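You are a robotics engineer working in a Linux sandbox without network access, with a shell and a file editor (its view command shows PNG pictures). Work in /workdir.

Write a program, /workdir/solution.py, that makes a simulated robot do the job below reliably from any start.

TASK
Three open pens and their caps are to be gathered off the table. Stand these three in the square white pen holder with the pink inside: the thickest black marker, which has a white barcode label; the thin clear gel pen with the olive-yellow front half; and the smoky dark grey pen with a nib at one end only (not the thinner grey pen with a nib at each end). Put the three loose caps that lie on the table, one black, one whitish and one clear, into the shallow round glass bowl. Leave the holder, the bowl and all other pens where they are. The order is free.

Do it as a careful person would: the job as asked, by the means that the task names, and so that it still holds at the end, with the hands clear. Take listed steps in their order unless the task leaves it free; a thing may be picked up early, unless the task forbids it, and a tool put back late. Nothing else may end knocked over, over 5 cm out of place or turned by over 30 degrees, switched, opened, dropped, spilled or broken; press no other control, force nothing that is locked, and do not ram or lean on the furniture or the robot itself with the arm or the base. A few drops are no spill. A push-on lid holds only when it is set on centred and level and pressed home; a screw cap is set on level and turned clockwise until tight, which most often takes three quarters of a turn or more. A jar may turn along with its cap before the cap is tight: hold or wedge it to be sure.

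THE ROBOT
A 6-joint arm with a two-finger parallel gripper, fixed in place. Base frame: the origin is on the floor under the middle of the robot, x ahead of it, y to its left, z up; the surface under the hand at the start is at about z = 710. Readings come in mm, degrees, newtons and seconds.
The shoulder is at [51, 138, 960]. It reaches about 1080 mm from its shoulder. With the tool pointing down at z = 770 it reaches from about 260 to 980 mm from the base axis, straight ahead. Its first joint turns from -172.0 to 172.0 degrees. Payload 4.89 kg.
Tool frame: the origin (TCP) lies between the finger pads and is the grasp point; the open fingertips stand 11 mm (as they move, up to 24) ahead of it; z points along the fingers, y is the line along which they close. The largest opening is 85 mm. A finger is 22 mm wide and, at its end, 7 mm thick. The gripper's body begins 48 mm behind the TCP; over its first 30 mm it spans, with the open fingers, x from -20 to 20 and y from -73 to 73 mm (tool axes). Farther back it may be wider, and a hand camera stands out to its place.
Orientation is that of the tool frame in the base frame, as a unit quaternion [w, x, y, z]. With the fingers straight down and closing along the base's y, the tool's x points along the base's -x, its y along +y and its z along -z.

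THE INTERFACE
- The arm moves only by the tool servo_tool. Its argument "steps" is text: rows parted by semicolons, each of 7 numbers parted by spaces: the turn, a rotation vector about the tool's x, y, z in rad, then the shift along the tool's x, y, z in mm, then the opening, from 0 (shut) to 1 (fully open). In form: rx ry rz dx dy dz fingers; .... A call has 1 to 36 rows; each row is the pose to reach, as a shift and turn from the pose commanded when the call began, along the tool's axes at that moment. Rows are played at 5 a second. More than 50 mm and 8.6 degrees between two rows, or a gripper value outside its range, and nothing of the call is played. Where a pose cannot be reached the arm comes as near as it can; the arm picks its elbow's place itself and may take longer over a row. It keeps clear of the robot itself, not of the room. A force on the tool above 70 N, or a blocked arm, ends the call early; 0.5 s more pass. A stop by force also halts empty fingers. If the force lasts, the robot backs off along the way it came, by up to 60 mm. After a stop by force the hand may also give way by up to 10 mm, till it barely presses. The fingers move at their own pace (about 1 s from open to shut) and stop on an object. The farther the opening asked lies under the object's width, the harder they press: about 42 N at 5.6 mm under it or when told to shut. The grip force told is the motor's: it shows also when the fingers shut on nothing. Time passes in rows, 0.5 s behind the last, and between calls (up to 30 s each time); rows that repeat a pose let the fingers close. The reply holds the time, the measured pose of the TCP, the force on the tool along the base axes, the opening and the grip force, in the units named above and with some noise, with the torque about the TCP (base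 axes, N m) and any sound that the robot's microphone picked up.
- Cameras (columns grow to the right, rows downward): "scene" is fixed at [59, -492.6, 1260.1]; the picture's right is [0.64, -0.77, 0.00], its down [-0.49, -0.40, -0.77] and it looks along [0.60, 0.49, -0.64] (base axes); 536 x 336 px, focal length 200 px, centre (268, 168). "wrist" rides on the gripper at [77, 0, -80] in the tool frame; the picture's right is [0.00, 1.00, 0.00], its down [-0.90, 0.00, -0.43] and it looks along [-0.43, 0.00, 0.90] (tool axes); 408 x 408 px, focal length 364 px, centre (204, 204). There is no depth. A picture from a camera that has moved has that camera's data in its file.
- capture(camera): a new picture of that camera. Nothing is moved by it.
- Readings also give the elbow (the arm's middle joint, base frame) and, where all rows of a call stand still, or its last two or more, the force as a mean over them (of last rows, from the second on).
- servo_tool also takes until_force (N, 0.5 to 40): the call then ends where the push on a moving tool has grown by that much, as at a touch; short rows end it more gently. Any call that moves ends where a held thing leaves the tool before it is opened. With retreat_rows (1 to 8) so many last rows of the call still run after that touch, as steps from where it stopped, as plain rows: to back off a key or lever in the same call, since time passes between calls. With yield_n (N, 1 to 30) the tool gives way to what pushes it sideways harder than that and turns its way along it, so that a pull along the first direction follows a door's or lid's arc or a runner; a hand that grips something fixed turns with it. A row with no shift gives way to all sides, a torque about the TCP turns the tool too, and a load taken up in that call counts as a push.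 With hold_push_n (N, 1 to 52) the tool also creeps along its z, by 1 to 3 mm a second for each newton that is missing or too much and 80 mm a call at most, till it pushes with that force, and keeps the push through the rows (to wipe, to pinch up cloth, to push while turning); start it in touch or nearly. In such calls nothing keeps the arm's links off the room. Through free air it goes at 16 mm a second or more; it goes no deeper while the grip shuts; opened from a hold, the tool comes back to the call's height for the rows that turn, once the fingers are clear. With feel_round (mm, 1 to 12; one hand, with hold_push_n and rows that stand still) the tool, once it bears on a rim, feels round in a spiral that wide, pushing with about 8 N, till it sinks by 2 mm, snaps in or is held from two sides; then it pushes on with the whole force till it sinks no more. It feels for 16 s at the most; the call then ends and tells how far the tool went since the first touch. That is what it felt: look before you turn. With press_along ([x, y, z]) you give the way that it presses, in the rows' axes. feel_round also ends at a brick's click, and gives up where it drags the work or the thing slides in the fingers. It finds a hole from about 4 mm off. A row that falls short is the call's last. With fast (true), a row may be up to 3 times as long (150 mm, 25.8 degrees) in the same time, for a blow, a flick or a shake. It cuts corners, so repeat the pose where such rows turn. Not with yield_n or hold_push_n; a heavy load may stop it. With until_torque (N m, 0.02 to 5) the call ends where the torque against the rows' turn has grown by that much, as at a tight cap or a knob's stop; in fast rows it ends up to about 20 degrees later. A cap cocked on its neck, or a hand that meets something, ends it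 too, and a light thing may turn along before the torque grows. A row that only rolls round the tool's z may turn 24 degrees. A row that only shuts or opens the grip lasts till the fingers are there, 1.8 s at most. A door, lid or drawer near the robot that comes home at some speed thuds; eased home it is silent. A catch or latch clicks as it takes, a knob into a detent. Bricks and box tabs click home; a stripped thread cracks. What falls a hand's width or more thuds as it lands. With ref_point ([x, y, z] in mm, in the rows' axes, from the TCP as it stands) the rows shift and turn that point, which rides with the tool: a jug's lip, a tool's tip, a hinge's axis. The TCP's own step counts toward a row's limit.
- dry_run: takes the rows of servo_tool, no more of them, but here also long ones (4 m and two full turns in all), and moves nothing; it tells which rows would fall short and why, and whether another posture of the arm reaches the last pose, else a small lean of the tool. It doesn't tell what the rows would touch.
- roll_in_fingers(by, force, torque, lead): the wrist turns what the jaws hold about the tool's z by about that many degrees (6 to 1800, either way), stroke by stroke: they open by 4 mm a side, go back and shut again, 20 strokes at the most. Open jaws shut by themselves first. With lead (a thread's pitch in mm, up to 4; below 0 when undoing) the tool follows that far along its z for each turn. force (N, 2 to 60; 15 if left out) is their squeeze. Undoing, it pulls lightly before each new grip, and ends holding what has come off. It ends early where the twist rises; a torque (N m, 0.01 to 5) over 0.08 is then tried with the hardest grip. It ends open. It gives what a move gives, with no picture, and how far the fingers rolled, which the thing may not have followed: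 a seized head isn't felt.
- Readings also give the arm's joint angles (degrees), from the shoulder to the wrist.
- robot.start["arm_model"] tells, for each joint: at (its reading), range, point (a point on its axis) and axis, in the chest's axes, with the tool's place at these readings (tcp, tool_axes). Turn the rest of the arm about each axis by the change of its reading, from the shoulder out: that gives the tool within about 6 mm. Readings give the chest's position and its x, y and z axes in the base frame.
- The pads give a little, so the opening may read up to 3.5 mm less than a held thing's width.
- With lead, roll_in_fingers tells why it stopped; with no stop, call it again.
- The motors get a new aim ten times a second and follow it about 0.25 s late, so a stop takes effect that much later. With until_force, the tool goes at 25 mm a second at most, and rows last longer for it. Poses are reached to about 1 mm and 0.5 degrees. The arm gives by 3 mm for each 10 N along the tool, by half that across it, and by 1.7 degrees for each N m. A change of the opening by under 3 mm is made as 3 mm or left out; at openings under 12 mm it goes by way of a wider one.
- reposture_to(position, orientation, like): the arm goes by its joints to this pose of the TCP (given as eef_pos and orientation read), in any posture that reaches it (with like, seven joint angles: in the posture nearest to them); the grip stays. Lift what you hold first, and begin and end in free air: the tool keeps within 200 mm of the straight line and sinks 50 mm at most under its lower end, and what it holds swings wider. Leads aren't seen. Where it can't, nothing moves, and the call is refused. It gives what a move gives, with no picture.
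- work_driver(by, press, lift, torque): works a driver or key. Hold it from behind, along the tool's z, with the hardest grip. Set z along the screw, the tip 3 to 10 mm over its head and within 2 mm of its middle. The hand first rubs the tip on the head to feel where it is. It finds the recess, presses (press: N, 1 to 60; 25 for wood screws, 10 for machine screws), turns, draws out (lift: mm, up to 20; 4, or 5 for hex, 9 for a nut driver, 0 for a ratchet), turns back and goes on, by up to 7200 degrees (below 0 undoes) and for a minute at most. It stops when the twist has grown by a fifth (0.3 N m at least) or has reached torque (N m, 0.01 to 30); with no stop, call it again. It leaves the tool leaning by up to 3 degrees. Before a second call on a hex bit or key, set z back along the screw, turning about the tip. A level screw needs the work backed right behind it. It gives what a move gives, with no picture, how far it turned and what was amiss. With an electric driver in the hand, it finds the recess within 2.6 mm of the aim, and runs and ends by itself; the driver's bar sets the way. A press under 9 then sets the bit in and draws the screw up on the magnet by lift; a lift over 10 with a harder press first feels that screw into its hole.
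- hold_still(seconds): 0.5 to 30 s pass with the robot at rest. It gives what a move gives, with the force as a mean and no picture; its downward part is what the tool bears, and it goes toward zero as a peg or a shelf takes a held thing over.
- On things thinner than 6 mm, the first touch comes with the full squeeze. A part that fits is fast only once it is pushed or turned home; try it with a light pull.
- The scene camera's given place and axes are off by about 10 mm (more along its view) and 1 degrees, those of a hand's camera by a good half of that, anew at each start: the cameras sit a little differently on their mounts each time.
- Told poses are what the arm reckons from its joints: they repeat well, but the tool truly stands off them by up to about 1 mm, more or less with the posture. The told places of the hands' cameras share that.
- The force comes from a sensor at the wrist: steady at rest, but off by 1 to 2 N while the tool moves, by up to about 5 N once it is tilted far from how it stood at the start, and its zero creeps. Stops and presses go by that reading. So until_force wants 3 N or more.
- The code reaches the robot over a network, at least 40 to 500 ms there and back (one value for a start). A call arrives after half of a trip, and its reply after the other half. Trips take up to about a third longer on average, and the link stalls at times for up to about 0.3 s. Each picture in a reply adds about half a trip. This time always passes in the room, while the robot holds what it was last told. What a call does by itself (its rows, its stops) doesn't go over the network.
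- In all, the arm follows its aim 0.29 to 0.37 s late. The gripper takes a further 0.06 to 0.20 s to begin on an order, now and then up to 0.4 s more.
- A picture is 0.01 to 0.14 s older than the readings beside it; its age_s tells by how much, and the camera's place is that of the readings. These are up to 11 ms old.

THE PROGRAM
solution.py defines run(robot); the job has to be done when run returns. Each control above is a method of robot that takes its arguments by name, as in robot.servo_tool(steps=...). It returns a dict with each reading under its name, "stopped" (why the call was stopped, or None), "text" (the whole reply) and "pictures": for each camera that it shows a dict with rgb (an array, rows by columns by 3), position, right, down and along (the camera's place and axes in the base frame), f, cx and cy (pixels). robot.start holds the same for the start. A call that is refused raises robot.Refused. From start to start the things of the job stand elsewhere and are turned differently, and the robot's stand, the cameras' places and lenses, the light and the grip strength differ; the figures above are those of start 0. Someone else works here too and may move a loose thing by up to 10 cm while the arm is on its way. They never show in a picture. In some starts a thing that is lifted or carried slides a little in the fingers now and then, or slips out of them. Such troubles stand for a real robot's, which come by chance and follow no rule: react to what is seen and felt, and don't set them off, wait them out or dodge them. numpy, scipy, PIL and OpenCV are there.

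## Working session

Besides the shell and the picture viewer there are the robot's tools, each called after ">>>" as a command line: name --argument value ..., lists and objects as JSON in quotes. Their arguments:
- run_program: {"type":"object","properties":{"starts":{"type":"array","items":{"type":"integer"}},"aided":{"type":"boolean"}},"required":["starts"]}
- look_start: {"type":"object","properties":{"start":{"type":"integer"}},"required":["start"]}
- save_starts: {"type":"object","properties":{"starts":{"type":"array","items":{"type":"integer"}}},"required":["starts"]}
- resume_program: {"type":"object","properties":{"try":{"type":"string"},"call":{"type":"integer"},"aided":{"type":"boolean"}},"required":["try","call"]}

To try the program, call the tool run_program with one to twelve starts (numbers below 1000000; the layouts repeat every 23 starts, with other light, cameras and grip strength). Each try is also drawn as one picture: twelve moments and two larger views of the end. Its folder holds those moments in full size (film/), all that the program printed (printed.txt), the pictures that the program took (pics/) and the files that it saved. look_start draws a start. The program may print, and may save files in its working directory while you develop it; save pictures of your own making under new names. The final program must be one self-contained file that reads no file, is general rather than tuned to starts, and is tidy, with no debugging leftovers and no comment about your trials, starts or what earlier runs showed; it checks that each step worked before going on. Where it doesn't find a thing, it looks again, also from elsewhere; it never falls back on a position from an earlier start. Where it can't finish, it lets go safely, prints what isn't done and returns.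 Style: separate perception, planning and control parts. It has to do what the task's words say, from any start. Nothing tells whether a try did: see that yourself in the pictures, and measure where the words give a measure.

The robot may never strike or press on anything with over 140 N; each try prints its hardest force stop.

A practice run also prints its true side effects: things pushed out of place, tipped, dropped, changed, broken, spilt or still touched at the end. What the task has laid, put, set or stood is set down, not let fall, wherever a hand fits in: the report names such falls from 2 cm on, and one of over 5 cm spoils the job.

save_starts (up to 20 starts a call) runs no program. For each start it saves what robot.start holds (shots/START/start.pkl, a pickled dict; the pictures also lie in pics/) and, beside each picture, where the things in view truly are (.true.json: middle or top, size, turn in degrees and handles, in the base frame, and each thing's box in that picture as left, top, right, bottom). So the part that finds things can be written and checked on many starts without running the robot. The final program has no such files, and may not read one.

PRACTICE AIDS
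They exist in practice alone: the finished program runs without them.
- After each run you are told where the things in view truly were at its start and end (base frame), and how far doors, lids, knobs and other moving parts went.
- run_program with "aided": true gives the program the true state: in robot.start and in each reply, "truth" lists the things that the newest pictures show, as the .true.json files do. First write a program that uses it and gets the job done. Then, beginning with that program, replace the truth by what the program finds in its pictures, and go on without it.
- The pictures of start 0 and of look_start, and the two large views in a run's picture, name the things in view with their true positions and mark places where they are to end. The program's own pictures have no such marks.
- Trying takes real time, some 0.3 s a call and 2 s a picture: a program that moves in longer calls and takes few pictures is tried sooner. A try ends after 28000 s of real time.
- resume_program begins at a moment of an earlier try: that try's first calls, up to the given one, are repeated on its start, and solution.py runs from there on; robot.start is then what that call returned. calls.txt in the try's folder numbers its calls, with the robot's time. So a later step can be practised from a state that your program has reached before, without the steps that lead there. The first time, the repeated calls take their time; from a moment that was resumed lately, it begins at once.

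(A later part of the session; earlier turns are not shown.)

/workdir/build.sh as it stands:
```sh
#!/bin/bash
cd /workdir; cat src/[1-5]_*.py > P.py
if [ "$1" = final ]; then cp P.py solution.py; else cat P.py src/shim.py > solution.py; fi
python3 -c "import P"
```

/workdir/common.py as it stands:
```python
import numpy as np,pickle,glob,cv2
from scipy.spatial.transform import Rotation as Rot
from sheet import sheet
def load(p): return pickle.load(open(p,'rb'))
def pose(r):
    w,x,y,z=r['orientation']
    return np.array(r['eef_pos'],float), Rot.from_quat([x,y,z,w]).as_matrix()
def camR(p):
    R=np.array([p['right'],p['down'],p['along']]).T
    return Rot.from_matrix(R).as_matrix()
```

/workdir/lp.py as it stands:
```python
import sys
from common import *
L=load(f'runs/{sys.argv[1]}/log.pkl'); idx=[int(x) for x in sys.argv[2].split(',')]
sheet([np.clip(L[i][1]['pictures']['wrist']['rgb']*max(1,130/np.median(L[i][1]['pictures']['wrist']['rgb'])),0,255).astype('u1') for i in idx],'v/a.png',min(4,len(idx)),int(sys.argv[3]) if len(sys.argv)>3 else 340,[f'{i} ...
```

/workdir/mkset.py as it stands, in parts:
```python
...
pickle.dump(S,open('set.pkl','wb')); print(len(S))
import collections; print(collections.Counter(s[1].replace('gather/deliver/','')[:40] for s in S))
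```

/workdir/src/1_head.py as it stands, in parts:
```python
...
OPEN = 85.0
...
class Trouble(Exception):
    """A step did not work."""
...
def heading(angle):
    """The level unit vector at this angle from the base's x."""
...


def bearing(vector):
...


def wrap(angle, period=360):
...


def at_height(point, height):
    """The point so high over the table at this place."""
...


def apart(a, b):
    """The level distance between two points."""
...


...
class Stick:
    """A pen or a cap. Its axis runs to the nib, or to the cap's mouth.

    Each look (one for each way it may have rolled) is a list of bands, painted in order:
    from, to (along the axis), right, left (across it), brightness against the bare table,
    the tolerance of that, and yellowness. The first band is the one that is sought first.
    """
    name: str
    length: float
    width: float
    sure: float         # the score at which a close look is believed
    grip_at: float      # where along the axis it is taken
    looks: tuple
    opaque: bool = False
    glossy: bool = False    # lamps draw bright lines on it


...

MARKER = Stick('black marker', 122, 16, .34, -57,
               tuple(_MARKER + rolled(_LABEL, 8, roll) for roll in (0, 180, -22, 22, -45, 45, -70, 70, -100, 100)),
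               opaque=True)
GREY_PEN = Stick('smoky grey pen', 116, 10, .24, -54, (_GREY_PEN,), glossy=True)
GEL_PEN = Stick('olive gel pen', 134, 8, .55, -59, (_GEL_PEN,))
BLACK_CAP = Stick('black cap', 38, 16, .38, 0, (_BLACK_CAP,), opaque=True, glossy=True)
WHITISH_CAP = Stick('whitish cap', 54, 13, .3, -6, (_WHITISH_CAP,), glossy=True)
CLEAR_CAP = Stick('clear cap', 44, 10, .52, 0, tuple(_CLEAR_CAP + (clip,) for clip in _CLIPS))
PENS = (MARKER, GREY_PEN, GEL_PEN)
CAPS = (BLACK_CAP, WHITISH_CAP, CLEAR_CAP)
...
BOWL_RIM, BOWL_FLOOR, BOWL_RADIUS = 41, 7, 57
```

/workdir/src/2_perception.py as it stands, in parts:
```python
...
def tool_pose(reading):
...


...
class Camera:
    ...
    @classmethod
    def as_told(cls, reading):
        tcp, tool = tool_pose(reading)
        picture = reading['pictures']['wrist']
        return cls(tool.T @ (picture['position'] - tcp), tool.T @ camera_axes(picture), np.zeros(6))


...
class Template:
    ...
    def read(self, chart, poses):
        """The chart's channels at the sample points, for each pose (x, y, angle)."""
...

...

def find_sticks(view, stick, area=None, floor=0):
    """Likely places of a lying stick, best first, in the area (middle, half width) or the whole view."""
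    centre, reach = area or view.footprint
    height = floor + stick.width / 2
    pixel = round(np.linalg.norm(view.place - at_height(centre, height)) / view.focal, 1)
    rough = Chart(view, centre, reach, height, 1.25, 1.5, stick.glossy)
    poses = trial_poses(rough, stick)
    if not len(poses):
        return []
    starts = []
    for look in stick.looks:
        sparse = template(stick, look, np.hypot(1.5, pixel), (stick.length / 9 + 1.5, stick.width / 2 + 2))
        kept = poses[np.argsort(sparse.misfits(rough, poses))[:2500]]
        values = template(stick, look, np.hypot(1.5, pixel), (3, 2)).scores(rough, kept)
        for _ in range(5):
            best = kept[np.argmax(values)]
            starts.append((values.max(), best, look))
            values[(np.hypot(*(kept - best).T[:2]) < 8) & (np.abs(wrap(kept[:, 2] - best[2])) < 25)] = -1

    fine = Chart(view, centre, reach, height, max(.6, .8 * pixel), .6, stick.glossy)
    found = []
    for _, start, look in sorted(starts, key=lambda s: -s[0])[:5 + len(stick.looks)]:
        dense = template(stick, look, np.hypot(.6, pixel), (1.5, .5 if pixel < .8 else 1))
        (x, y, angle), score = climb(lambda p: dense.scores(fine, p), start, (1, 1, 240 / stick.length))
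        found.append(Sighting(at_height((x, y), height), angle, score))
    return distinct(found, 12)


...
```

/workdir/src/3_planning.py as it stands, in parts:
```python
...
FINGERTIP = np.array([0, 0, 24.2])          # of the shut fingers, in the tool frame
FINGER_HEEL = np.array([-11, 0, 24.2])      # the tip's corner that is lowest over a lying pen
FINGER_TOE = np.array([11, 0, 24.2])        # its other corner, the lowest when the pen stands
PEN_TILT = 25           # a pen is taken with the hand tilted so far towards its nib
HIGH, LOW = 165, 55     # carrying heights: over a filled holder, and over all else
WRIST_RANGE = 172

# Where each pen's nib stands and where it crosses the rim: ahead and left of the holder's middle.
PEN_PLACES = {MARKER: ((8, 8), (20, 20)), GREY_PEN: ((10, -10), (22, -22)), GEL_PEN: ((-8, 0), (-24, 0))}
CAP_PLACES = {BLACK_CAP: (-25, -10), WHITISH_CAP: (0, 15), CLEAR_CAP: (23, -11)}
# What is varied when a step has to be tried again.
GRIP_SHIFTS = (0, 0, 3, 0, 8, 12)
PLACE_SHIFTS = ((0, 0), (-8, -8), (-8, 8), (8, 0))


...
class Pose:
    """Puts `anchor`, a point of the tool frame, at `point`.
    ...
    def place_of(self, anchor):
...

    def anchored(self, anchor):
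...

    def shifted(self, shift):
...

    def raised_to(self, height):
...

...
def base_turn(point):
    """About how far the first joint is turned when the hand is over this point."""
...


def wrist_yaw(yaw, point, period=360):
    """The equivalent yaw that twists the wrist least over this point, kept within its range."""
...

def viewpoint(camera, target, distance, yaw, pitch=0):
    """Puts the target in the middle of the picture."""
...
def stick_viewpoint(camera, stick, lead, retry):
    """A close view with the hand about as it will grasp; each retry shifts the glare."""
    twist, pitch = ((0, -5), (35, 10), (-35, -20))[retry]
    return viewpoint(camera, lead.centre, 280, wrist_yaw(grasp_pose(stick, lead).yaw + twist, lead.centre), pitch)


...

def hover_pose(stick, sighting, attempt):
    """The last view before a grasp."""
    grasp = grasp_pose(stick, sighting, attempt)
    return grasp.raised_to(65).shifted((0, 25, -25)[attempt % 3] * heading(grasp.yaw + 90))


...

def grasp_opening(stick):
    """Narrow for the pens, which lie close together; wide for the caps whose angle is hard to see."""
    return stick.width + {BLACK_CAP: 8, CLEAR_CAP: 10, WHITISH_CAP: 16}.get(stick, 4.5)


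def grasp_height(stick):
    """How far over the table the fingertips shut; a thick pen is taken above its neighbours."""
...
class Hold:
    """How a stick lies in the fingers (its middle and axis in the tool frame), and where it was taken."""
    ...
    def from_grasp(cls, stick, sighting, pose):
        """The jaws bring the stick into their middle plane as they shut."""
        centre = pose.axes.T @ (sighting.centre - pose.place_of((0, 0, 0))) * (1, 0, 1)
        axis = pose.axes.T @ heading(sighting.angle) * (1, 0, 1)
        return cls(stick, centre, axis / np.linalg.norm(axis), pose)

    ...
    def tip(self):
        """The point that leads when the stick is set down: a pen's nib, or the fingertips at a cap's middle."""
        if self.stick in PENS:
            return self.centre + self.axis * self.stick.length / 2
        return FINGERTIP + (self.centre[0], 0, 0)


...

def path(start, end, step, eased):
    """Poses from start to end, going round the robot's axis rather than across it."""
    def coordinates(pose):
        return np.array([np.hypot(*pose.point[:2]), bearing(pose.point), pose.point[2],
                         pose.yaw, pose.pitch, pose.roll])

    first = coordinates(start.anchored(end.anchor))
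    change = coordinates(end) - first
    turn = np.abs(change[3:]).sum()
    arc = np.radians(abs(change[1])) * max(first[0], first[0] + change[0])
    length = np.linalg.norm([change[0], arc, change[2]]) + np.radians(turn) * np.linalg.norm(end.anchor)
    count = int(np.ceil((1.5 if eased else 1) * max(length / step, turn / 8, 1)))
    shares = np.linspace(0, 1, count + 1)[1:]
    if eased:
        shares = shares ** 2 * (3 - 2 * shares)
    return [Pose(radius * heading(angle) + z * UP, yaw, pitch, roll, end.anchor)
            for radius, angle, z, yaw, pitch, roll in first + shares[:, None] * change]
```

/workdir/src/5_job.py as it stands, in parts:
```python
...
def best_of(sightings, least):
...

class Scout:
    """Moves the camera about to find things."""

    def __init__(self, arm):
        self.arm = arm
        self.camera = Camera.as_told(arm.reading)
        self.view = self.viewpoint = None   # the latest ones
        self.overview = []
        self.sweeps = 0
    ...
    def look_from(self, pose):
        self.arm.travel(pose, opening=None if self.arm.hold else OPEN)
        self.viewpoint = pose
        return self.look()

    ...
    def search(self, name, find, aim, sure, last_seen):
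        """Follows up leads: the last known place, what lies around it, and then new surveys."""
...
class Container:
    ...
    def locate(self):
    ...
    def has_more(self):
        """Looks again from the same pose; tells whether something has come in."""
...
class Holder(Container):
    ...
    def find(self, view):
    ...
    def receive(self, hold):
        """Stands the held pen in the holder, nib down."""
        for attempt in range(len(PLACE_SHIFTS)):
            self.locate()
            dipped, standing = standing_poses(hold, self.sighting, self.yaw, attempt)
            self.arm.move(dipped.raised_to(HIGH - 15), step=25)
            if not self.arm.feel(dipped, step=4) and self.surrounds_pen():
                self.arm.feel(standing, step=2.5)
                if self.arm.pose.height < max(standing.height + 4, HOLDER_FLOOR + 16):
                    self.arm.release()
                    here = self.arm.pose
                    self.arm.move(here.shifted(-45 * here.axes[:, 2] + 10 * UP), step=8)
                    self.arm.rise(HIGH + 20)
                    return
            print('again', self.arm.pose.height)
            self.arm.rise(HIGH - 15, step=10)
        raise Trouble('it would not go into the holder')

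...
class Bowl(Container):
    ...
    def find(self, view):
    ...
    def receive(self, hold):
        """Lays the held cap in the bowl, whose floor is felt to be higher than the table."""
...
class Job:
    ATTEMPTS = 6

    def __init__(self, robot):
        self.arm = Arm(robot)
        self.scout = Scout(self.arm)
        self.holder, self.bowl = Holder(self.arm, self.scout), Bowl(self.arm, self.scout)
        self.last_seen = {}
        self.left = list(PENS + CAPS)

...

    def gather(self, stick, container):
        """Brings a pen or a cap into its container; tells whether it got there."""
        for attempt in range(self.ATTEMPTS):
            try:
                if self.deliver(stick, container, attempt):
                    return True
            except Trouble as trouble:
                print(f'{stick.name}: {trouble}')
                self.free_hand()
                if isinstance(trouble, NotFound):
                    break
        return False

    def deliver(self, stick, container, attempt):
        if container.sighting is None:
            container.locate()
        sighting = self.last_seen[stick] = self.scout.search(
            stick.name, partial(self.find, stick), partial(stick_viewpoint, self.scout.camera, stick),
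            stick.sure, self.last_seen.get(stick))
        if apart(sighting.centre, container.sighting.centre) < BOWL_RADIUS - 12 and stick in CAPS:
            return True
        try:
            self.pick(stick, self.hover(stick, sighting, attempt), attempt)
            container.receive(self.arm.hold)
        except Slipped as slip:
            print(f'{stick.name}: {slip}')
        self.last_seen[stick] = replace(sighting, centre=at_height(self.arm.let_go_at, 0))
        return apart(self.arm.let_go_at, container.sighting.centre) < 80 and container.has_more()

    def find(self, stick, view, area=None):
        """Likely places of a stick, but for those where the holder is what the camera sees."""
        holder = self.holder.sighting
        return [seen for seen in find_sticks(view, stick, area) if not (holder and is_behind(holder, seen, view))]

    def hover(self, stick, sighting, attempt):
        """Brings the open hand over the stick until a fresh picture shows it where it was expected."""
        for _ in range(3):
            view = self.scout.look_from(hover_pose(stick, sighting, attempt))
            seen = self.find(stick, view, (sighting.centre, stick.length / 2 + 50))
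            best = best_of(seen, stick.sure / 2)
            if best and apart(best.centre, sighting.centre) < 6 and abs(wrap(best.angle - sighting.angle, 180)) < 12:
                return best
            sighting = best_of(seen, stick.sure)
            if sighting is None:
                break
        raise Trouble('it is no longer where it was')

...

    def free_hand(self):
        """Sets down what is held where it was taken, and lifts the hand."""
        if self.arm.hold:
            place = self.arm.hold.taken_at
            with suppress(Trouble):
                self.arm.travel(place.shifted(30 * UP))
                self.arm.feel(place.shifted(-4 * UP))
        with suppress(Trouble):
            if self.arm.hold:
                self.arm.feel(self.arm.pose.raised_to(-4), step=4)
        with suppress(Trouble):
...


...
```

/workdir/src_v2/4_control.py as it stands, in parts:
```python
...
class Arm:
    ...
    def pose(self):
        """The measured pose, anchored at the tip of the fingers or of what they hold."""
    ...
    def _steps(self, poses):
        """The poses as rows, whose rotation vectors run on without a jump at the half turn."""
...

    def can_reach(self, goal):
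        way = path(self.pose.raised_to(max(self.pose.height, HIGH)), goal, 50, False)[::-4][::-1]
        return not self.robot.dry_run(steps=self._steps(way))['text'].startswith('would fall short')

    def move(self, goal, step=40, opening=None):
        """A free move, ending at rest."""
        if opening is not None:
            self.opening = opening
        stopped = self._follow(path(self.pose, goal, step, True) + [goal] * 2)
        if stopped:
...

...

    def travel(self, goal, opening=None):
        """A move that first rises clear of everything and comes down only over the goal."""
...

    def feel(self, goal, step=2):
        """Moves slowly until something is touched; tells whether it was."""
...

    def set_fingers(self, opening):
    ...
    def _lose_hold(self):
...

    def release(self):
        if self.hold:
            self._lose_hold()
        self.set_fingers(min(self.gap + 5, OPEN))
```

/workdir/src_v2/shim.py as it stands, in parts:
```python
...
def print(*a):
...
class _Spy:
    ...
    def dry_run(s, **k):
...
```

```bash
cd /workdir && sed -n 108,134p runs/012_start22/dev.txt | sed "s|gather/deliver/||; s|search/close_in/tour/||" | cut -c1-150; grep -n "truth thick black marker" runs/012_start22/dev.txt | head -12; export OMP_NUM_THREADS=1; python3 lp.py 012_start22 17,18,19,20,25,30,31,32 400
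```

```text
67 pick/move 150.1 [573.2, -139.9, 791.1] 16.4 [1.0, -0.5, -0.1] 153.9 
   truth thick black marker ([632.0, -147.0, 771.0], -97.0, 90)
69 receive/locate/look_from/travel/rise/move 152.6 [573.3, -140.2, 895.0] 16.4 [0.1, -0.8, -0.6] 153.9 
   truth thick black marker ([632.0, -147.0, 875.0], -97.0, 90)
70 receive/locate/look_from/travel/move 160.7 [754.2, -228.8, 938.2] 16.4 [-0.5, -0.7, -0.6] 1.7 
   truth thick black marker ([717.0, -206.0, 893.0], 60.0, 117)
71 receive/locate/look_from/travel/move 161.9 [753.4, -228.3, 939.3] 16.4 [0.1, -0.6, -0.5] 1.2 
   truth thick black marker ([715.0, -206.0, 895.0], 60.0, 117)
72 receive/locate/look_from/look/picture PIC 18
   truth thick black marker ([716.0, -206.0, 895.0], 60.0, 117)
    find_holders  [([803.5, -184.6], 60.2, 0.98)]
73 receive/move 167.2 [814.6, -180.7, 979.2] 16.4 [-0.3, -1.4, -0.6] 5.0 
   truth thick black marker ([829.0, -188.0, 917.0], 60.0, 176)
74 receive/feel 173.1 [815.7, -182.2, 885.3] 16.4 [0.1, -1.2, -0.1] 4.9 
   truth thick black marker ([830.0, -190.0, 823.0], 60.0, 176)
75 receive/surrounds_pen/look/picture PIC 19
dipped 0.12938230383973293
76 receive/feel 180.0 [816.8, -166.8, 838.1] 16.4 [0.1, -1.2, -0.5] 0.3 
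   truth thick black marker ([830.0, -182.0, 778.0], 60.0, 173)
   truth pen holder ([805.0, -184.0, 761.0], 59.0, 0)
77 receive/release/set_fingers 181.6 [816.8, -166.9, 838.1] 21.2 [-0.1, -1.0, -0.3] 0.3 
   truth thick black marker ([831.0, -181.0, 775.0], 60.0, 172)
78 receive/move 184.9 [785.3, -144.4, 871.1] 21.6 [0.8, -0.9, -1.0] 1.0 
   truth thick black marker ([803.0, -193.0, 767.0], -70.0, 148)
79 receive/rise/move 186.7 [785.3, -144.6, 908.4] 21.2 [0.0, -0.8, -0.9] 1.0 
80 has_more/look_from/travel/move 190.6 [753.8, -227.5, 938.6] 85.1 [0.2, 0.1, -0.4] 1.1 
81 has_more/look_from/look/picture PIC 20
3:   truth thick black marker ([632.0, -147.0, 718.0], -97.0, 90)
109:   truth thick black marker ([632.0, -147.0, 771.0], -97.0, 90)
111:   truth thick black marker ([632.0, -147.0, 875.0], -97.0, 90)
113:   truth thick black marker ([717.0, -206.0, 893.0], 60.0, 117)
115:   truth thick black marker ([715.0, -206.0, 895.0], 60.0, 117)
117:   truth thick black marker ([716.0, -206.0, 895.0], 60.0, 117)
120:   truth thick black marker ([829.0, -188.0, 917.0], 60.0, 176)
122:   truth thick black marker ([830.0, -190.0, 823.0], 60.0, 176)
126:   truth thick black marker ([830.0, -182.0, 778.0], 60.0, 173)
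129:   truth thick black marker ([831.0, -181.0, 775.0], 60.0, 172)
131:   truth thick black marker ([803.0, -193.0, 767.0], -70.0, 148)
168:   truth thick black marker ([806.0, -188.0, 766.0], -87.0, 146)
```

View /workdir/v/a.png

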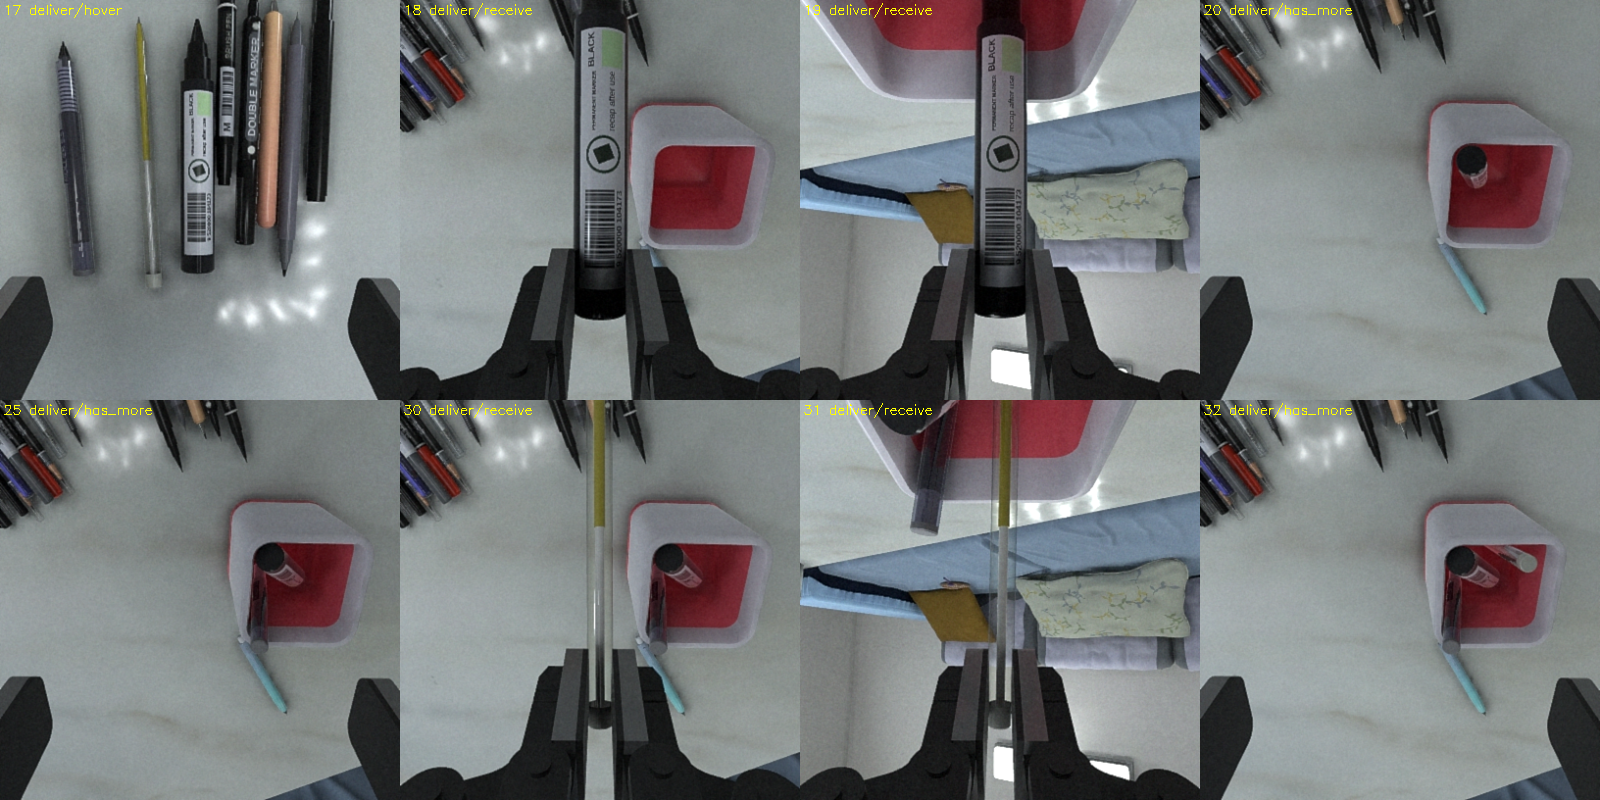

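```bash
cd /workdir && grep -n "truth rollerball cap\|whitish cap" runs/012_start26/dev.txt | tail -42 | cut -c1-140 | head -24; grep -B3 "came down" runs/012_start26/dev.txt | grep feel | cut -c1-110;  grep -B4 "whitish cap: it slipped" runs/012_start26/dev.txt | cut -c1-220; export OMP_NUM_THREADS=1; python3 lp.py 012_start26 43,44,45,46,47,51,55,63 400
```

```text
331:    find_sticks whitish cap [([937.7, -45.1], 22.8, 0.25), ([868.4, -183.9], 115.1, 0.25)]
332:    find_sticks whitish cap [([672.1, 281.7], -0.1, 0.18), ([726.5, 166.1], 80.0, 0.16)]
335:    find_sticks whitish cap [([603.5, -391.1], 98.2, 0.66)]
338:    find_sticks whitish cap [([603.7, -391.5], 98.1, 0.62)]
343:   truth rollerball cap ([604.0, -393.0, 716.0], 8.0, 90)
345:   truth rollerball cap ([604.0, -392.0, 771.0], 8.0, 90)
347:   truth rollerball cap ([584.0, -337.0, 720.0], -161.0, 80)
348:whitish cap: it slipped out of the fingers
351:    find_sticks whitish cap [([584.4, -339.1], 296.1, 0.27), ([521.8, -303.7], 281.5, 0.18)]
354:    find_sticks whitish cap [([586.6, -343.2], 286.2, 0.26), ([556.4, -212.8], 160.1, 0.23)]
357:    find_sticks whitish cap [([583.9, -338.3], 295.8, 0.32), ([584.8, -215.7], 171.5, 0.26)]
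361:    find_sticks whitish cap [([585.1, -341.9], 295.5, 0.21), ([595.0, -361.5], 295.8, 0.15)]
364:whitish cap: the fingers came down on something
370:    find_sticks whitish cap [([587.8, -339.7], 302.5, 0.23), ([606.9, -216.1], 11.0, 0.21)]
373:    find_sticks whitish cap [([586.5, -342.2], 286.0, 0.27), ([557.8, -213.1], 161.5, 0.23)]
376:    find_sticks whitish cap [([583.8, -338.2], 295.0, 0.31), ([584.6, -215.7], 171.2, 0.26)]
380:    find_sticks whitish cap [([585.4, -342.5], 289.7, 0.24), ([593.8, -361.7], 292.8, 0.17)]
383:whitish cap: the fingers came down on something
388:    find_sticks whitish cap [([584.9, -341.4], 293.2, 0.26), ([583.3, -216.5], 164.9, 0.2)]
391:    find_sticks whitish cap [([586.3, -343.1], 285.8, 0.25), ([555.0, -212.2], 159.2, 0.22)]
394:    find_sticks whitish cap [([584.1, -338.0], 294.9, 0.33), ([568.3, -213.0], 171.9, 0.27)]
398:    find_sticks whitish cap [([585.5, -342.4], 292.8, 0.23), ([595.0, -361.7], 295.2, 0.16)]
401:whitish cap: the fingers came down on something
407:    find_sticks whitish cap [([584.7, -341.0], 293.2, 0.25), ([583.7, -215.3], 170.1, 0.18)]
228 gather/deliver/pick/feel 508.6 [582.4, -335.9, 741.8] 29.2 [-0.4, -0.4, 0.6] 19.5 stopped in row 12: the f
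244 gather/deliver/pick/feel 540.3 [583.0, -335.6, 742.0] 29.5 [-0.2, 0.2, 0.7] 25.3 stopped in row 12: the fo
260 gather/deliver/pick/feel 570.2 [583.1, -336.5, 741.7] 28.8 [-0.7, 0.4, -0.1] 21.8 stopped in row 12: the f
276 gather/deliver/pick/feel 600.6 [581.6, -334.3, 741.8] 29.5 [-0.4, 0.1, -0.1] 19.4 stopped in row 11: the f
212 gather/deliver/pick/move 481.3 [604.3, -397.1, 788.9] 13.3 [-0.2, 0.3, -0.5] 34.5 
   truth rollerball cap ([604.0, -392.0, 771.0], 8.0, 90)
214 gather/deliver/receive/locate/search/close_in/tour/look_from/travel/rise/move 483.3 [603.2, -397.1, 899.2] 0.0 [-0.3, 0.0, -0.5] 34.3 stopped in row 6: the held thing left the tool; the commanded pose is now the meas
   truth rollerball cap ([584.0, -337.0, 720.0], -161.0, 80)
whitish cap: it slipped out of the fingers
```

View /workdir/v/a.png

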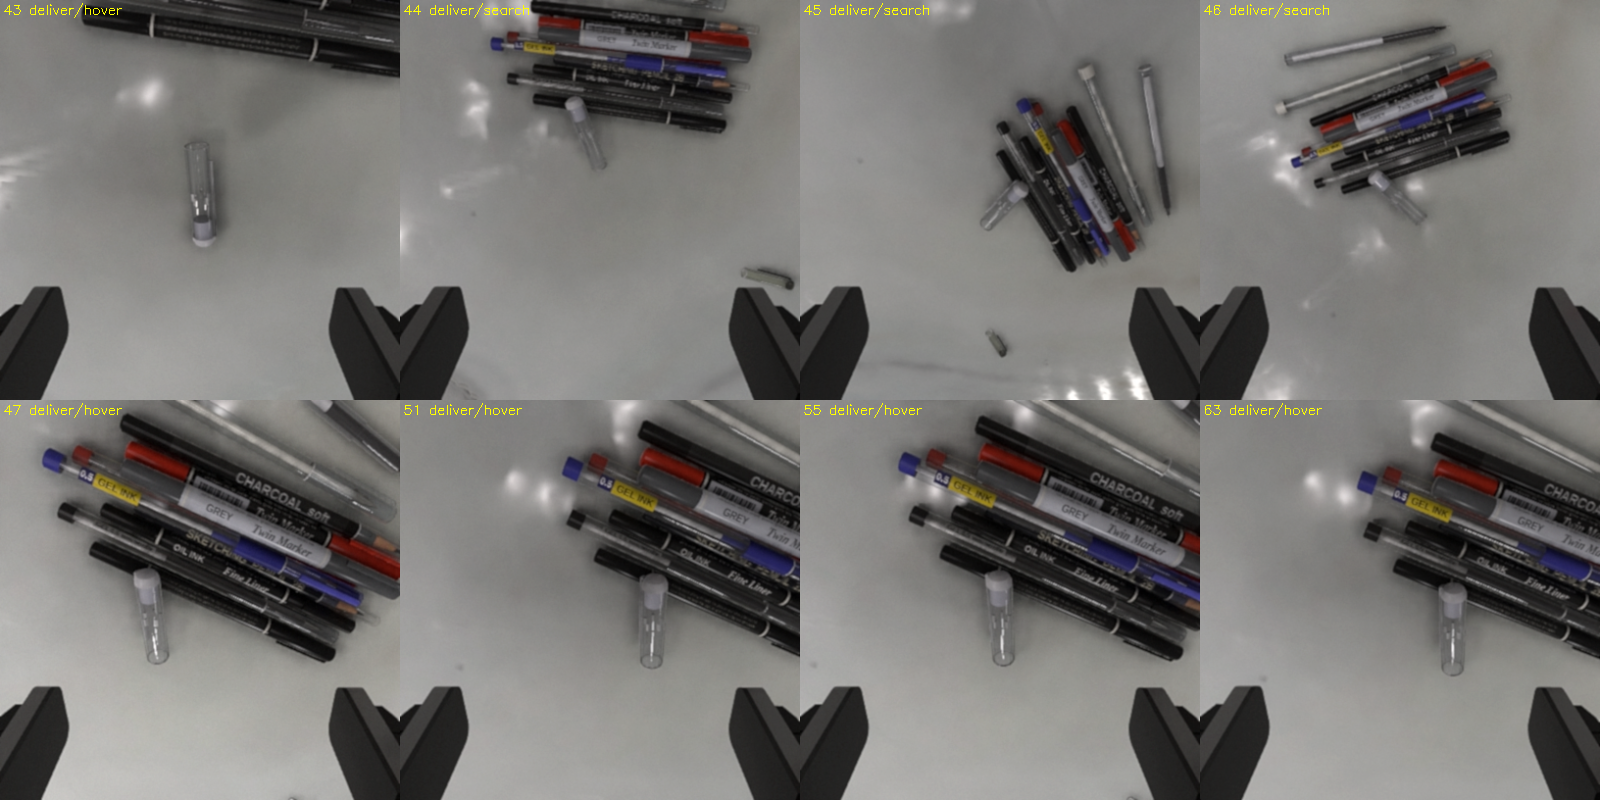

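```bash
cd /workdir && python3 - <<'EOF'
def sub(f, a, b):
    s = open(f).read(); assert s.count(a) == 1, (f, a, s.count(a)); open(f, 'w').write(s.replace(a, b))
h='src/1_head.py'
sub(h, "    grip_at: float      # where along the axis it is taken\n", "    grips: tuple        # places along the axis where it can be taken, the best first\n")
sub(h, "122, 16, .34, -57,", "122, 16, .34, (-57, 44, -48),")
sub(h, ".24, -54, (", ".24, (-54, 46, -45), (")
sub(h, ".55, -59, (", ".55, (-59, 50, -48), (")
sub(h, "38, 16, .38, 0, (", "38, 16, .38, (0, 11, -11), (")
sub(h, "54, 13, .3, -6, (", "54, 13, .3, (-6, 15, -19), (")
sub(h, "44, 10, .52, 0, tuple", "44, 10, .52, (0, 14, -14), tuple")

p='src/2_perception.py'
sub(p, "def find_sticks(view, stick, area=None, floor=0):", "def find_sticks(view, stick, area=None):")
sub(p, "height = floor + stick.width / 2", "height = stick.width / 2")

p='src/3_planning.py'
sub(p, """PEN_TILT = 25           # a pen is taken with the hand tilted so far towards its nib
""", """KNUCKLES = np.array([0, 0, -60])            # the middle of the hand's widest part
PEN_TILT = 25           # a pen is taken at one end, with the fingers pointing so far towards the other
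""")
sub(p, "WRIST_RANGE = 172\n", "WRIST_RANGE = 172\nROOMY = (500, 740)      # between these radii the arm can turn the hand any way\n")
sub(p, "# Where each pen's nib stands and", "# Where each pen's foot stands and")
sub(p, "MARKER: ((8, 8), (20, 20)), GREY_PEN: ((10, -10), (22, -22))", "MARKER: ((5, 5), (20, 20)), GREY_PEN: ((8, -8), (22, -22))")
sub(p, """# What is varied when a step has to be tried again.
GRIP_SHIFTS = (0, 0, 3, 0, 8, 12)
PLACE_SHIFTS = ((0, 0), (-8, -8), (-8, 8), (8, 0))
""", """PLACE_SHIFTS = ((0, 0), (-8, -8), (-8, 8), (8, 0))      # tried in turn where a place is blocked
""")
sub(p, """    return viewpoint(camera, lead.centre, 280, wrist_yaw(grasp_pose(stick, lead).yaw + twist, lead.centre), pitch)
""", """    yaw = grasp_pose(stick, lead, stick.grips[0]).yaw
    return viewpoint(camera, lead.centre, 280, wrist_yaw(yaw + twist, lead.centre), pitch)
""")
s=open(p).read(); a=s.index("def hover_pose("); b=s.index("def grasp_opening")
s=s[:a]+'''def hover_pose(grasp, misses):
    """The last view before a grasp."""
    return grasp.raised_to(65).shifted((0, 25, -25)[misses % 3] * heading(grasp.yaw + 90))


def grasp_pose(stick, sighting, grip):
    """The pose with the fingertips on the table on either side of the stick, so far along it."""
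    point = at_height(sighting.centre + grip * heading(sighting.angle), 0)
    if stick in PENS:
        return Pose(point, wrist_yaw(bearing(point - sighting.centre), point), -PEN_TILT, 0, FINGER_HEEL)
    return Pose(point, wrist_yaw(sighting.angle, point, 180), 0, 0, FINGERTIP)


def grips_to_try(stick, sighting, holder, misses):
    """The grips in order: repeated misses bring others forward, and those close by the holder go last."""
    def room(grip):
        return min(apart(grasp_pose(stick, sighting, grip).place_of(KNUCKLES), holder.centre), 130)

    return sorted(np.roll(stick.grips, -max(misses - 1, 0)), key=room, reverse=True)


'''+s[b:]
open(p,'w').write(s)
sub(p, '''        """The jaws bring the stick into their middle plane as they shut."""''', '''        """The jaws bring the stick into their middle plane as they shut. The axis is to its free end."""''')
sub(p, "axis / np.linalg.norm(axis), pose)", "np.sign(axis[0]) * axis / np.linalg.norm(axis), pose)")
sub(p, "The point that leads when the stick is set down: a pen's nib, or", "What leads when the stick is set down: a pen's free end, or")
sub(p, '''def path(start, end, step, eased):''', '''def roomy(pose):
    """The pose moved along its radius, with the same twist of the wrist, to where the arm has room."""
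    radius = apart(pose.place_of((0, 0, 0)), (0, 0))
    moved = pose.shifted((np.clip(radius, *ROOMY) - radius) * heading(bearing(pose.point)))
    return replace(moved, yaw=pose.yaw + base_turn(moved.point) - base_turn(pose.point))


def route(start, goal):
    """The stops of a journey: up clear of everything, across (turning where there is room), and down."""
    goal = goal.anchored(start.anchor)
    turning = abs(start.yaw - goal.yaw) > 30
    if apart(start.point, goal.point) < 60 and not turning:
        return [goal]
    above = [pose.raised_to(HIGH) if pose.height < HIGH - 20 else pose for pose in (start, goal)]
    stops = [above[0], *(map(roomy, above) if turning else ()), above[1], goal]
    return [stop for last, stop in zip([start] + stops, stops)
            if np.linalg.norm(stop.point - last.point) > 1e-3 or stop.yaw != last.yaw]


def path(start, end, step, eased):''')

c='src/4_control.py'
s=open(c).read(); a=s.index("    def can_reach("); b=s.index("    def move(")
s=s[:a]+'''    def can_reach(self, goal):
        stops = [self.pose] + route(self.pose, goal)
        poses = [pose for start, end in zip(stops, stops[1:]) for pose in path(start, end, 50, False)]
        some = poses[::-(1 + len(poses) // self.ROWS_PER_CALL)][::-1]
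        with suppress(self.robot.Refused):
            return not self.robot.dry_run(steps=self._steps(some))['text'].startswith('would fall short')
        return False

'''+s[b:]
a=s.index("    def travel("); b=s.index("    def feel(")
s=s[:a]+'''    def travel(self, goal):
        """Goes to a pose by a safe route. Empty fingers open once they are clear of the table."""
        for stop in route(self.pose, goal):
            self.move(stop, opening=OPEN if not self.hold and self.pose.height >= LOW - 5 else None)

'''+s[b:]
open(c,'w').write(s)
sub(c, '''    def release(self):
        if self.hold:
            self._lose_hold()
        self.set_fingers(min(self.gap + 5, OPEN))''', '''    def release(self, play=5):
        if self.hold:
            self._lose_hold()
        self.set_fingers(min(self.gap + play, OPEN))''')

j='src/5_job.py'
sub(j, "< 1090", "< 1120")
sub(j, "self.arm.travel(pose, opening=None if self.arm.hold else OPEN)", "self.arm.travel(pose)")
sub(j, '''"""Stands the held pen in the holder, nib down."""''', '''"""Stands the held pen in the holder, and opens wide enough to leave it leaning on the rim."""''')
sub(j, '''                    self.arm.release()
                    here''', '''                    self.arm.release(play=13)
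                    here''')
s=open(j).read(); a=s.index("    def gather("); b=s.index("    def find(self, stick, view")
s=s[:a]+'''    def gather(self, stick, container):
        """Brings a pen or a cap into its container; tells whether it got there."""
        misses = 0
        for _ in range(self.ATTEMPTS):
            try:
                if self.deliver(stick, container, misses):
                    return True
            except Trouble as trouble:
                print(f'{stick.name}: {trouble}')
                misses += 1
                self.free_hand()
                if isinstance(trouble, NotFound):
                    break
        return False

    def deliver(self, stick, container, misses):
        if container.sighting is None:
            container.locate()
        sighting = self.last_seen[stick] = self.scout.search(
            stick.name, partial(self.find, stick), partial(stick_viewpoint, self.scout.camera, stick),
            stick.sure, self.last_seen.get(stick))
        if stick in CAPS and apart(sighting.centre, container.sighting.centre) < BOWL_RADIUS - 12:
            return True
        try:
            self.pick(stick, *self.hover(stick, sighting, misses), misses)
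            container.receive(self.arm.hold)
        except Slipped as slip:
            print(f'{stick.name}: {slip}')
        self.last_seen[stick] = replace(sighting, centre=at_height(self.arm.let_go_at, 0))
        return apart(self.arm.let_go_at, container.sighting.centre) < 80 and container.has_more()

'''+s[b:]
a=s.index("    def hover("); b=s.index("    def free_hand(")
s=s[:a]+'''    def choose_grip(self, stick, sighting, misses):
        for grip in grips_to_try(stick, sighting, self.holder.sighting, misses):
            if self.arm.can_reach(grasp_pose(stick, sighting, grip)):
                return grip
        raise Trouble('it lies out of reach')

    def hover(self, stick, sighting, misses):
        """Brings the hand over the stick until a fresh picture shows it as expected; gives that and the grasp."""
        for _ in range(3):
            grip = self.choose_grip(stick, sighting, misses)
            view = self.scout.look_from(hover_pose(grasp_pose(stick, sighting, grip), misses))
            seen = self.find(stick, view, (sighting.centre, stick.length / 2 + 50))
            best = best_of(seen, stick.sure / 2)
            if best and is_same(stick, best, sighting):
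                return best, grasp_pose(stick, best, grip)
            sighting = best_of(seen, stick.sure)
            if sighting is None:
                break
        raise Trouble('it is no longer where it was')

    def pick(self, stick, sighting, grasp, misses):
        """Feels for the table beside the stick and shuts just over it; after misses, a higher touch will do."""
        self.arm.move(grasp.raised_to(BOWL_RIM + 4), step=8, opening=grasp_opening(stick))
        self.arm.feel(grasp.raised_to(-4))
        touch = self.arm.pose.anchored(grasp.anchor).height
        if touch > 3 + 1.5 * misses:
            raise Trouble('the fingers came down on something')
        self.arm.move(grasp.raised_to(touch + grasp_height(stick) * (touch < 3)))
        if not self.arm.grip(Hold.from_grasp(stick, sighting, self.arm.pose)):
            raise Trouble('the fingers did not get it')
        self.arm.move(grasp.raised_to(LOW), step=12)

'''+s[b:]
s=s.replace('''class Scout:''','''def is_same(stick, one, other):
    """Tells whether two sightings agree; a cap may be taken either way round."""
    return apart(one.centre, other.centre) < 6 and abs(wrap(one.angle - other.angle, 360 if stick in PENS else 180)) < 12


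class Scout:''').replace("ATTEMPTS = 6","ATTEMPTS = 8")
open(j,'w').write(s)
EOF
./build.sh; grep -n "grip_at\|attempt" src/*.py | cut -c1-140; grep -n "def run" -A9 src/5_job.py | head -12
```

```text
src/3_planning.py:176:def standing_poses(hold, holder, yaw, attempt):
src/3_planning.py:179:    foot = foot + PLACE_SHIFTS[attempt]
src/3_planning.py:188:def laying_pose(hold, bowl, yaw, attempt):
src/3_planning.py:190:    ahead, left = np.add(CAP_PLACES[hold.stick], PLACE_SHIFTS[attempt])
src/5_job.py:134:        for attempt in range(len(PLACE_SHIFTS)):
src/5_job.py:136:            dipped, standing = standing_poses(hold, self.sighting, self.yaw, attempt)
src/5_job.py:170:        for attempt in range(len(PLACE_SHIFTS)):
src/5_job.py:172:            goal = laying_pose(hold, self.sighting, self.yaw, attempt)
194:    def run(self):
195-        self.scout.calibrate()
196-        for stick in 2 * self.left:
197-            if stick in self.left and self.gather(stick, self.holder if stick in PENS else self.bowl):
198-                self.left.remove(stick)
199-        self.arm.rise(HIGH + 50)
200-
201-    def gather(self, stick, container):
202-        """Brings a pen or a cap into its container; tells whether it got there."""
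203-        misses = 0
--
284:def run(robot):
```

```bash
cd /workdir && python3 - <<'EOF'
def sub(f, a, b):
    s = open(f).read(); assert s.count(a) == 1, (f, a, s.count(a)); open(f, 'w').write(s.replace(a, b))
p='src/3_planning.py'
sub(p, """        return min(apart(grasp_pose(stick, sighting, grip).place_of(KNUCKLES), holder.centre), 130)
""", """        knuckles = grasp_pose(stick, sighting, grip).place_of(KNUCKLES)
        return min(apart(knuckles, holder.centre), 130) if holder else 0
""")
EOF
./build.sh; cat >> solution.py <<'EOF'
for _s in PENS + CAPS: object.__setattr__(_s, 'grips', tuple(np.roll(_s.grips, -1)))
EOF
tail -2 runs/006_start*/calls.txt
```

```text
tail: option used in invalid context -- 2
```

```bash
cd /workdir && for f in runs/006_start*/calls.txt; do echo $f $(tail -n1 $f); done
```

```text
runs/006_start12/calls.txt 102 276.8 s servo_tool
runs/006_start17/calls.txt 101 228.9 s servo_tool
runs/006_start22/calls.txt 101 250.5 s servo_tool
runs/006_start3/calls.txt 101 249.8 s servo_tool
runs/006_start6/calls.txt 101 240.0 s servo_tool
```

>>> resume_program --try "006_start3" --call 101 --aided true

```text
start 3: the program ran to its end; ended at 250 s after 0 calls; force stops 0; side effects: big marker/cap was dropped, not set down; rollerball/cap was dropped, not set down; olive pen/cap was dropped, not set down; thick marker cap was let fall 7 cm into its place; rollerball cap was let fall 7 cm into its place; olive gel pen cap was let fall 7 cm into its place; picture: runs/013_start3/film.png
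truly, at the start (base frame, mm): thick black marker middle [632.0, -97.0, 718.0], turned -97.0 degrees; pen holder middle [938.0, -65.0, 761.0], turned -161.0 degrees; frosted glass bowl middle [462.0, -636.0, 730.0], turned 23.0 degrees; grey rollerball pen middle [634.0, -35.0, 715.0], turned -92.0 degrees; olive gel pen middle [633.0, -71.0, 714.0], turned -94.0 degrees; long double marker cap middle [602.0, -117.0, 716.0], turned 81.0 degrees; broad pen nib middle [576.0, -134.0, 714.0], turned to 0.0 degrees (shut 0.0, open 2.0); peach gel pen middle [646.0, -135.0, 715.0], turned -99.0 degrees; black brush pen middle [673.0, -116.0, 715.0], turned -98.0 degrees; grey twin-tip pen middle [637.0, -144.0, 714.0], turned -100.0 degrees; black double marker middle [667.0, -128.0, 715.0], turned -99.0 degrees; black sign pen middle [657.0, -161.0, 715.0], turned -99.0 degrees; frosted gel pen middle [600.0, -219.0, 714.0], turned -97.0 degrees
truly, at the end (base frame, mm): thick black marker middle [579.0, -592.0, 719.0], turned -10.0 degrees; pen holder middle [938.0, -65.0, 761.0], turned -161.0 degrees; thick marker cap middle [642.0, 168.0, 717.0], turned 173.0 degrees; frosted glass bowl middle [462.0, -636.0, 730.0], turned 23.0 degrees; grey rollerball pen middle [834.0, -322.0, 715.0], turned 99.0 degrees; rollerball cap middle [510.0, -159.0, 715.0], turned -42.0 degrees; olive gel pen middle [794.0, -89.0, 714.0], turned 27.0 degrees; short grey twin marker cap middle [560.0, -276.0, 721.0], turned 92.0 degrees; white gel pen middle [586.0, -244.0, 714.0], turned -90.0 degrees; short red twin marker cap middle [558.0, -270.0, 714.0], turned 92.0 degrees; frosted gel pen middle [600.0, -219.0, 714.0], turned -97.0 degrees; broad pen nib middle [576.0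, -134.0, 714.0], turned to 0.0 degrees (shut 0.0, open 2.0); blue gel pen middle [590.0, -286.0, 719.0], turned -89.0 degrees; short fine liner cap middle [556.0, -299.0, 714.0], turned 90.0 degrees; red gel pen middle [593.0, -280.0, 714.0], turned -88.0 degrees; black charcoal pencil middle [608.0, -259.0, 714.0], turned -88.0 degrees
truly, parts that move: broad pen nib turns from 0 (shut) to 2 (open) degrees: 0 at the start, 0 to 0 on the way, 0 at the end; album cover turns from 0 (shut) to 178 (open) degrees: -0 at the start, -0 to -0 on the way, -0 at the end
Traceback (most recent call last):
  File "solution.py", line 1251, in run
    try: _run(_Spy(robot))
         ~~~~^^^^^^^^^^^^^
  File "solution.py", line 1188, in run
    job = Job(robot)
  File "solution.py", line 1092, in __init__
    self.scout = Scout(self.arm)
                 ~~~~~^^^^^^^^^^
  File "solution.py", line 926, in __init__
    self.camera = Camera.as_told(arm.reading)
                  ~~~~~~~~~~~~~~^^^^^^^^^^^^^
  File "solution.py", line 145, in as_told
    picture = reading['pictures']['wrist']
              ~~~~~~~~~~~~~~~~~~~^^^^^^^^^
KeyError: 'wrist'
```

>>> resume_program --try "006_start12" --call 102 --aided true

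```text
start 12: the program ran to its end; ended at 277 s after 0 calls; force stops 0; side effects: big marker/cap was dropped, not set down; rollerball/cap was dropped, not set down; olive pen/cap was dropped, not set down; thick marker cap was let fall 7 cm into its place; rollerball cap was let fall 6 cm into its place; olive gel pen cap was let fall 5 cm into its place; picture: runs/014_start12/film.png
truly, at the start (base frame, mm): thick black marker middle [632.0, -97.0, 718.0], turned -97.0 degrees; pen holder middle [794.0, -91.0, 761.0], turned 75.0 degrees; thick marker cap middle [642.0, -388.0, 717.0], turned -125.0 degrees; frosted glass bowl middle [327.0, -299.0, 730.0], turned -166.0 degrees; grey rollerball pen middle [634.0, -35.0, 715.0], turned -92.0 degrees; rollerball cap middle [604.0, -392.0, 715.0], turned 12.0 degrees; olive gel pen middle [633.0, -71.0, 714.0], turned -94.0 degrees; olive gel pen cap middle [750.0, -436.0, 714.0], turned 81.0 degrees; sponge middle [570.0, 240.0, 726.0]; dried-out brown marker middle [687.0, 296.0, 717.0], turned -90.0 degrees; long double marker cap middle [602.0, -117.0, 716.0], turned 81.0 degrees; black brush pen middle [673.0, -116.0, 715.0], turned -98.0 degrees; black double marker middle [667.0, -128.0, 715.0], turned -99.0 degrees; peach gel pen middle [646.0, -135.0, 715.0], turned -99.0 degrees; grey twin-tip pen middle [637.0, -145.0, 714.0], turned -100.0 degrees; black sign pen middle [657.0, -162.0, 715.0], turned -99.0 degrees
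truly, at the end (base frame, mm): pen holder middle [794.0, -91.0, 761.0], turned 75.0 degrees; thick marker cap middle [623.0, 43.0, 718.0], turned 177.0 degrees; frosted glass bowl middle [327.0, -299.0, 730.0], turned -166.0 degrees; grey rollerball pen middle [706.0, -485.0, 715.0], turned -65.0 degrees; rollerball cap middle [542.0, -198.0, 716.0], turned -66.0 degrees; olive gel pen middle [389.0, -456.0, 714.0], turned -93.0 degrees; short grey twin marker cap middle [560.0, -277.0, 721.0], turned 92.0 degrees; white gel pen middle [586.0, -244.0, 714.0], turned -90.0 degrees; short red twin marker cap middle [558.0, -270.0, 714.0], turned 92.0 degrees; frosted gel pen middle [600.0, -220.0, 714.0], turned -97.0 degrees; broad pen nib middle [576.0, -134.0, 714.0], turned to 0.0 degrees (shut 0.0, open 2.0); blue gel pen middle [590.0, -286.0, 719.0], turned -89.0 degrees; short fine liner cap middle [556.0, -299.0, 714.0], turned 90.0 degrees; red gel pen middle [592.0, -280.0, 714.0], turned -88.0 degrees; black charcoal pencil middle [608.0, -259.0, 714.0], turned -88.0 degrees; grey twin marker middle [624.0, -274.0, 721.0], turned -88.0 degrees
truly, parts that move: broad pen nib turns from 0 (shut) to 2 (open) degrees: 0 at the start, 0 to 0 on the way, 0 at the end
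Traceback (most recent call last):
  File "solution.py", line 1251, in run
    try: _run(_Spy(robot))
         ~~~~^^^^^^^^^^^^^
  File "solution.py", line 1188, in run
    job = Job(robot)
  File "solution.py", line 1092, in __init__
    self.scout = Scout(self.arm)
                 ~~~~~^^^^^^^^^^
  File "solution.py", line 926, in __init__
    self.camera = Camera.as_told(arm.reading)
                  ~~~~~~~~~~~~~~^^^^^^^^^^^^^
  File "solution.py", line 145, in as_told
    picture = reading['pictures']['wrist']
              ~~~~~~~~~~~~~~~~~~~^^^^^^^^^
KeyError: 'wrist'
```

```bash
cd /workdir && python3 - <<'EOF'
def sub(f, a, b):
    s = open(f).read(); assert s.count(a) == 1, (f, a, s.count(a)); open(f, 'w').write(s.replace(a, b))
sub('src/2_perception.py', """    def as_told(cls, reading):
        tcp, tool = tool_pose(reading)
        picture = reading['pictures']['wrist']
""", """    def as_told(cls, reading, picture):
        tcp, tool = tool_pose(reading)
""")
sub('src/5_job.py', "Camera.as_told(arm.reading)", "Camera.as_told(arm.reading, arm.picture())")
EOF
grep -n as_told *.py | grep -v "^P\|^solution"; ./build.sh; cat >> solution.py <<'EOF'
for _s in PENS + CAPS: object.__setattr__(_s, 'grips', tuple(np.roll(_s.grips, -1)))
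EOF
```

```text
evalhb.py:7:    cam=P.Camera.as_told(L[0][1]); t0=time.time()
mkset.py:7:    cam=P.Camera.as_told(L[0][1]); T={}
```

>>> resume_program --try "006_start3" --call 101 --aided true

```text
start 3: the program ran to its end; ended at 521 s after 125 calls; force stops 0; side effects: big marker is still touched; big marker/cap was dropped, not set down; rollerball/cap was dropped, not set down; olive pen/cap was dropped, not set down; thick marker cap was let fall 7 cm into its place; rollerball cap was let fall 7 cm into its place; picture: runs/015_start3/film.png
truly, at the start (base frame, mm): thick black marker middle [632.0, -97.0, 718.0], turned -97.0 degrees; pen holder middle [938.0, -65.0, 761.0], turned -161.0 degrees; frosted glass bowl middle [462.0, -636.0, 730.0], turned 23.0 degrees; grey rollerball pen middle [634.0, -35.0, 715.0], turned -92.0 degrees; olive gel pen middle [633.0, -71.0, 714.0], turned -94.0 degrees; long double marker cap middle [602.0, -117.0, 716.0], turned 81.0 degrees; broad pen nib middle [576.0, -134.0, 714.0], turned to 0.0 degrees (shut 0.0, open 2.0); peach gel pen middle [646.0, -135.0, 715.0], turned -99.0 degrees; black brush pen middle [673.0, -116.0, 715.0], turned -98.0 degrees; grey twin-tip pen middle [637.0, -144.0, 714.0], turned -100.0 degrees; black double marker middle [667.0, -128.0, 715.0], turned -99.0 degrees; black sign pen middle [657.0, -161.0, 715.0], turned -99.0 degrees; frosted gel pen middle [600.0, -219.0, 714.0], turned -97.0 degrees
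truly, at the end (base frame, mm): thick black marker middle [905.0, -143.0, 910.0], turned 57.0 degrees; pen holder middle [938.0, -65.0, 761.0], turned -161.0 degrees; thick marker cap middle [642.0, 168.0, 717.0], turned 173.0 degrees; frosted glass bowl middle [462.0, -636.0, 730.0], turned 23.0 degrees; grey rollerball pen middle [834.0, -322.0, 715.0], turned 99.0 degrees; aqua click pen middle [929.0, -200.0, 715.0], turned -90.0 degrees; pen button middle [874.0, -200.0, 714.0], slid to -0.0 (shut 0.0, open 5.0); black brush pen middle [673.0, -116.0, 715.0], turned -98.0 degrees; black sign pen middle [657.0, -161.0, 715.0], turned -99.0 degrees; peach gel pen middle [646.0, -135.0, 715.0], turned -99.0 degrees; album cover middle [905.0, 193.0, 748.0], turned to -0.0 degrees (shut 0.0, open 178.0); grey twin-tip pen middle [637.0, -144.0, 714.0], turned -100.0 degrees; photo album middle [905.0, 194.0, 734.0], turned -91.0 degrees; grey twin marker middle [624.0, -274.0, 721.0], turned -88.0 degrees; frosted gel pen middle [600.0, -219.0, 714.0], turned -97.0 degrees; black charcoal pencil middle [608.0, -259.0, 714.0], turned -88.0 degrees
truly, parts that move: broad pen nib turns from 0 (shut) to 2 (open) degrees: 0 at the start, 0 to 0 on the way, 0 at the end; album cover turns from 0 (shut) to 178 (open) degrees: -0 at the start, -0 to -0 on the way, -0 at the end; pen button slides from 0 (shut) to 5 (open) mm: -0 at the start, -0 to -0 on the way, -0 at the end; third album page turns from 0 (shut) to 152 (open) degrees: -0 at the start, -0 to -0 on the way, -0 at the end
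 0.12, 0), (53, 60, -1.5, 1.5, 0.25, 0.15, 0), (-52.5, 26.5, np.float64(-8.0), np.float64(-5.557266963671978), np.float64(0.7450913787049089), 0.3, -0.02)), ((26.5, 35, -8, 8, 0.2, 0.12, 0), (-61, -52, -8, 8, 0.24, 0.14, -0.01), (-52.5, 26.5, -8, 8, 0.18, 0.12, 0), (35, 45, -6, 6, 0.17, 0.1, 0), (45, 53, -4, 4, 0.2, 0.12, 0), (53, 60, -1.5, 1.5, 0.25, 0.15, 0), (-52.5, 26.5, np.float64(5.557266963671978), np.float64(8.0), np.float64(0.7450913787049089), 0.3, -0.02), (14, 25, np.float64(5.754718402709209), np.float64(8.0), np.float64(0.777486656039905), 0.3, 0.18))), opaque=True, glossy=False)
```

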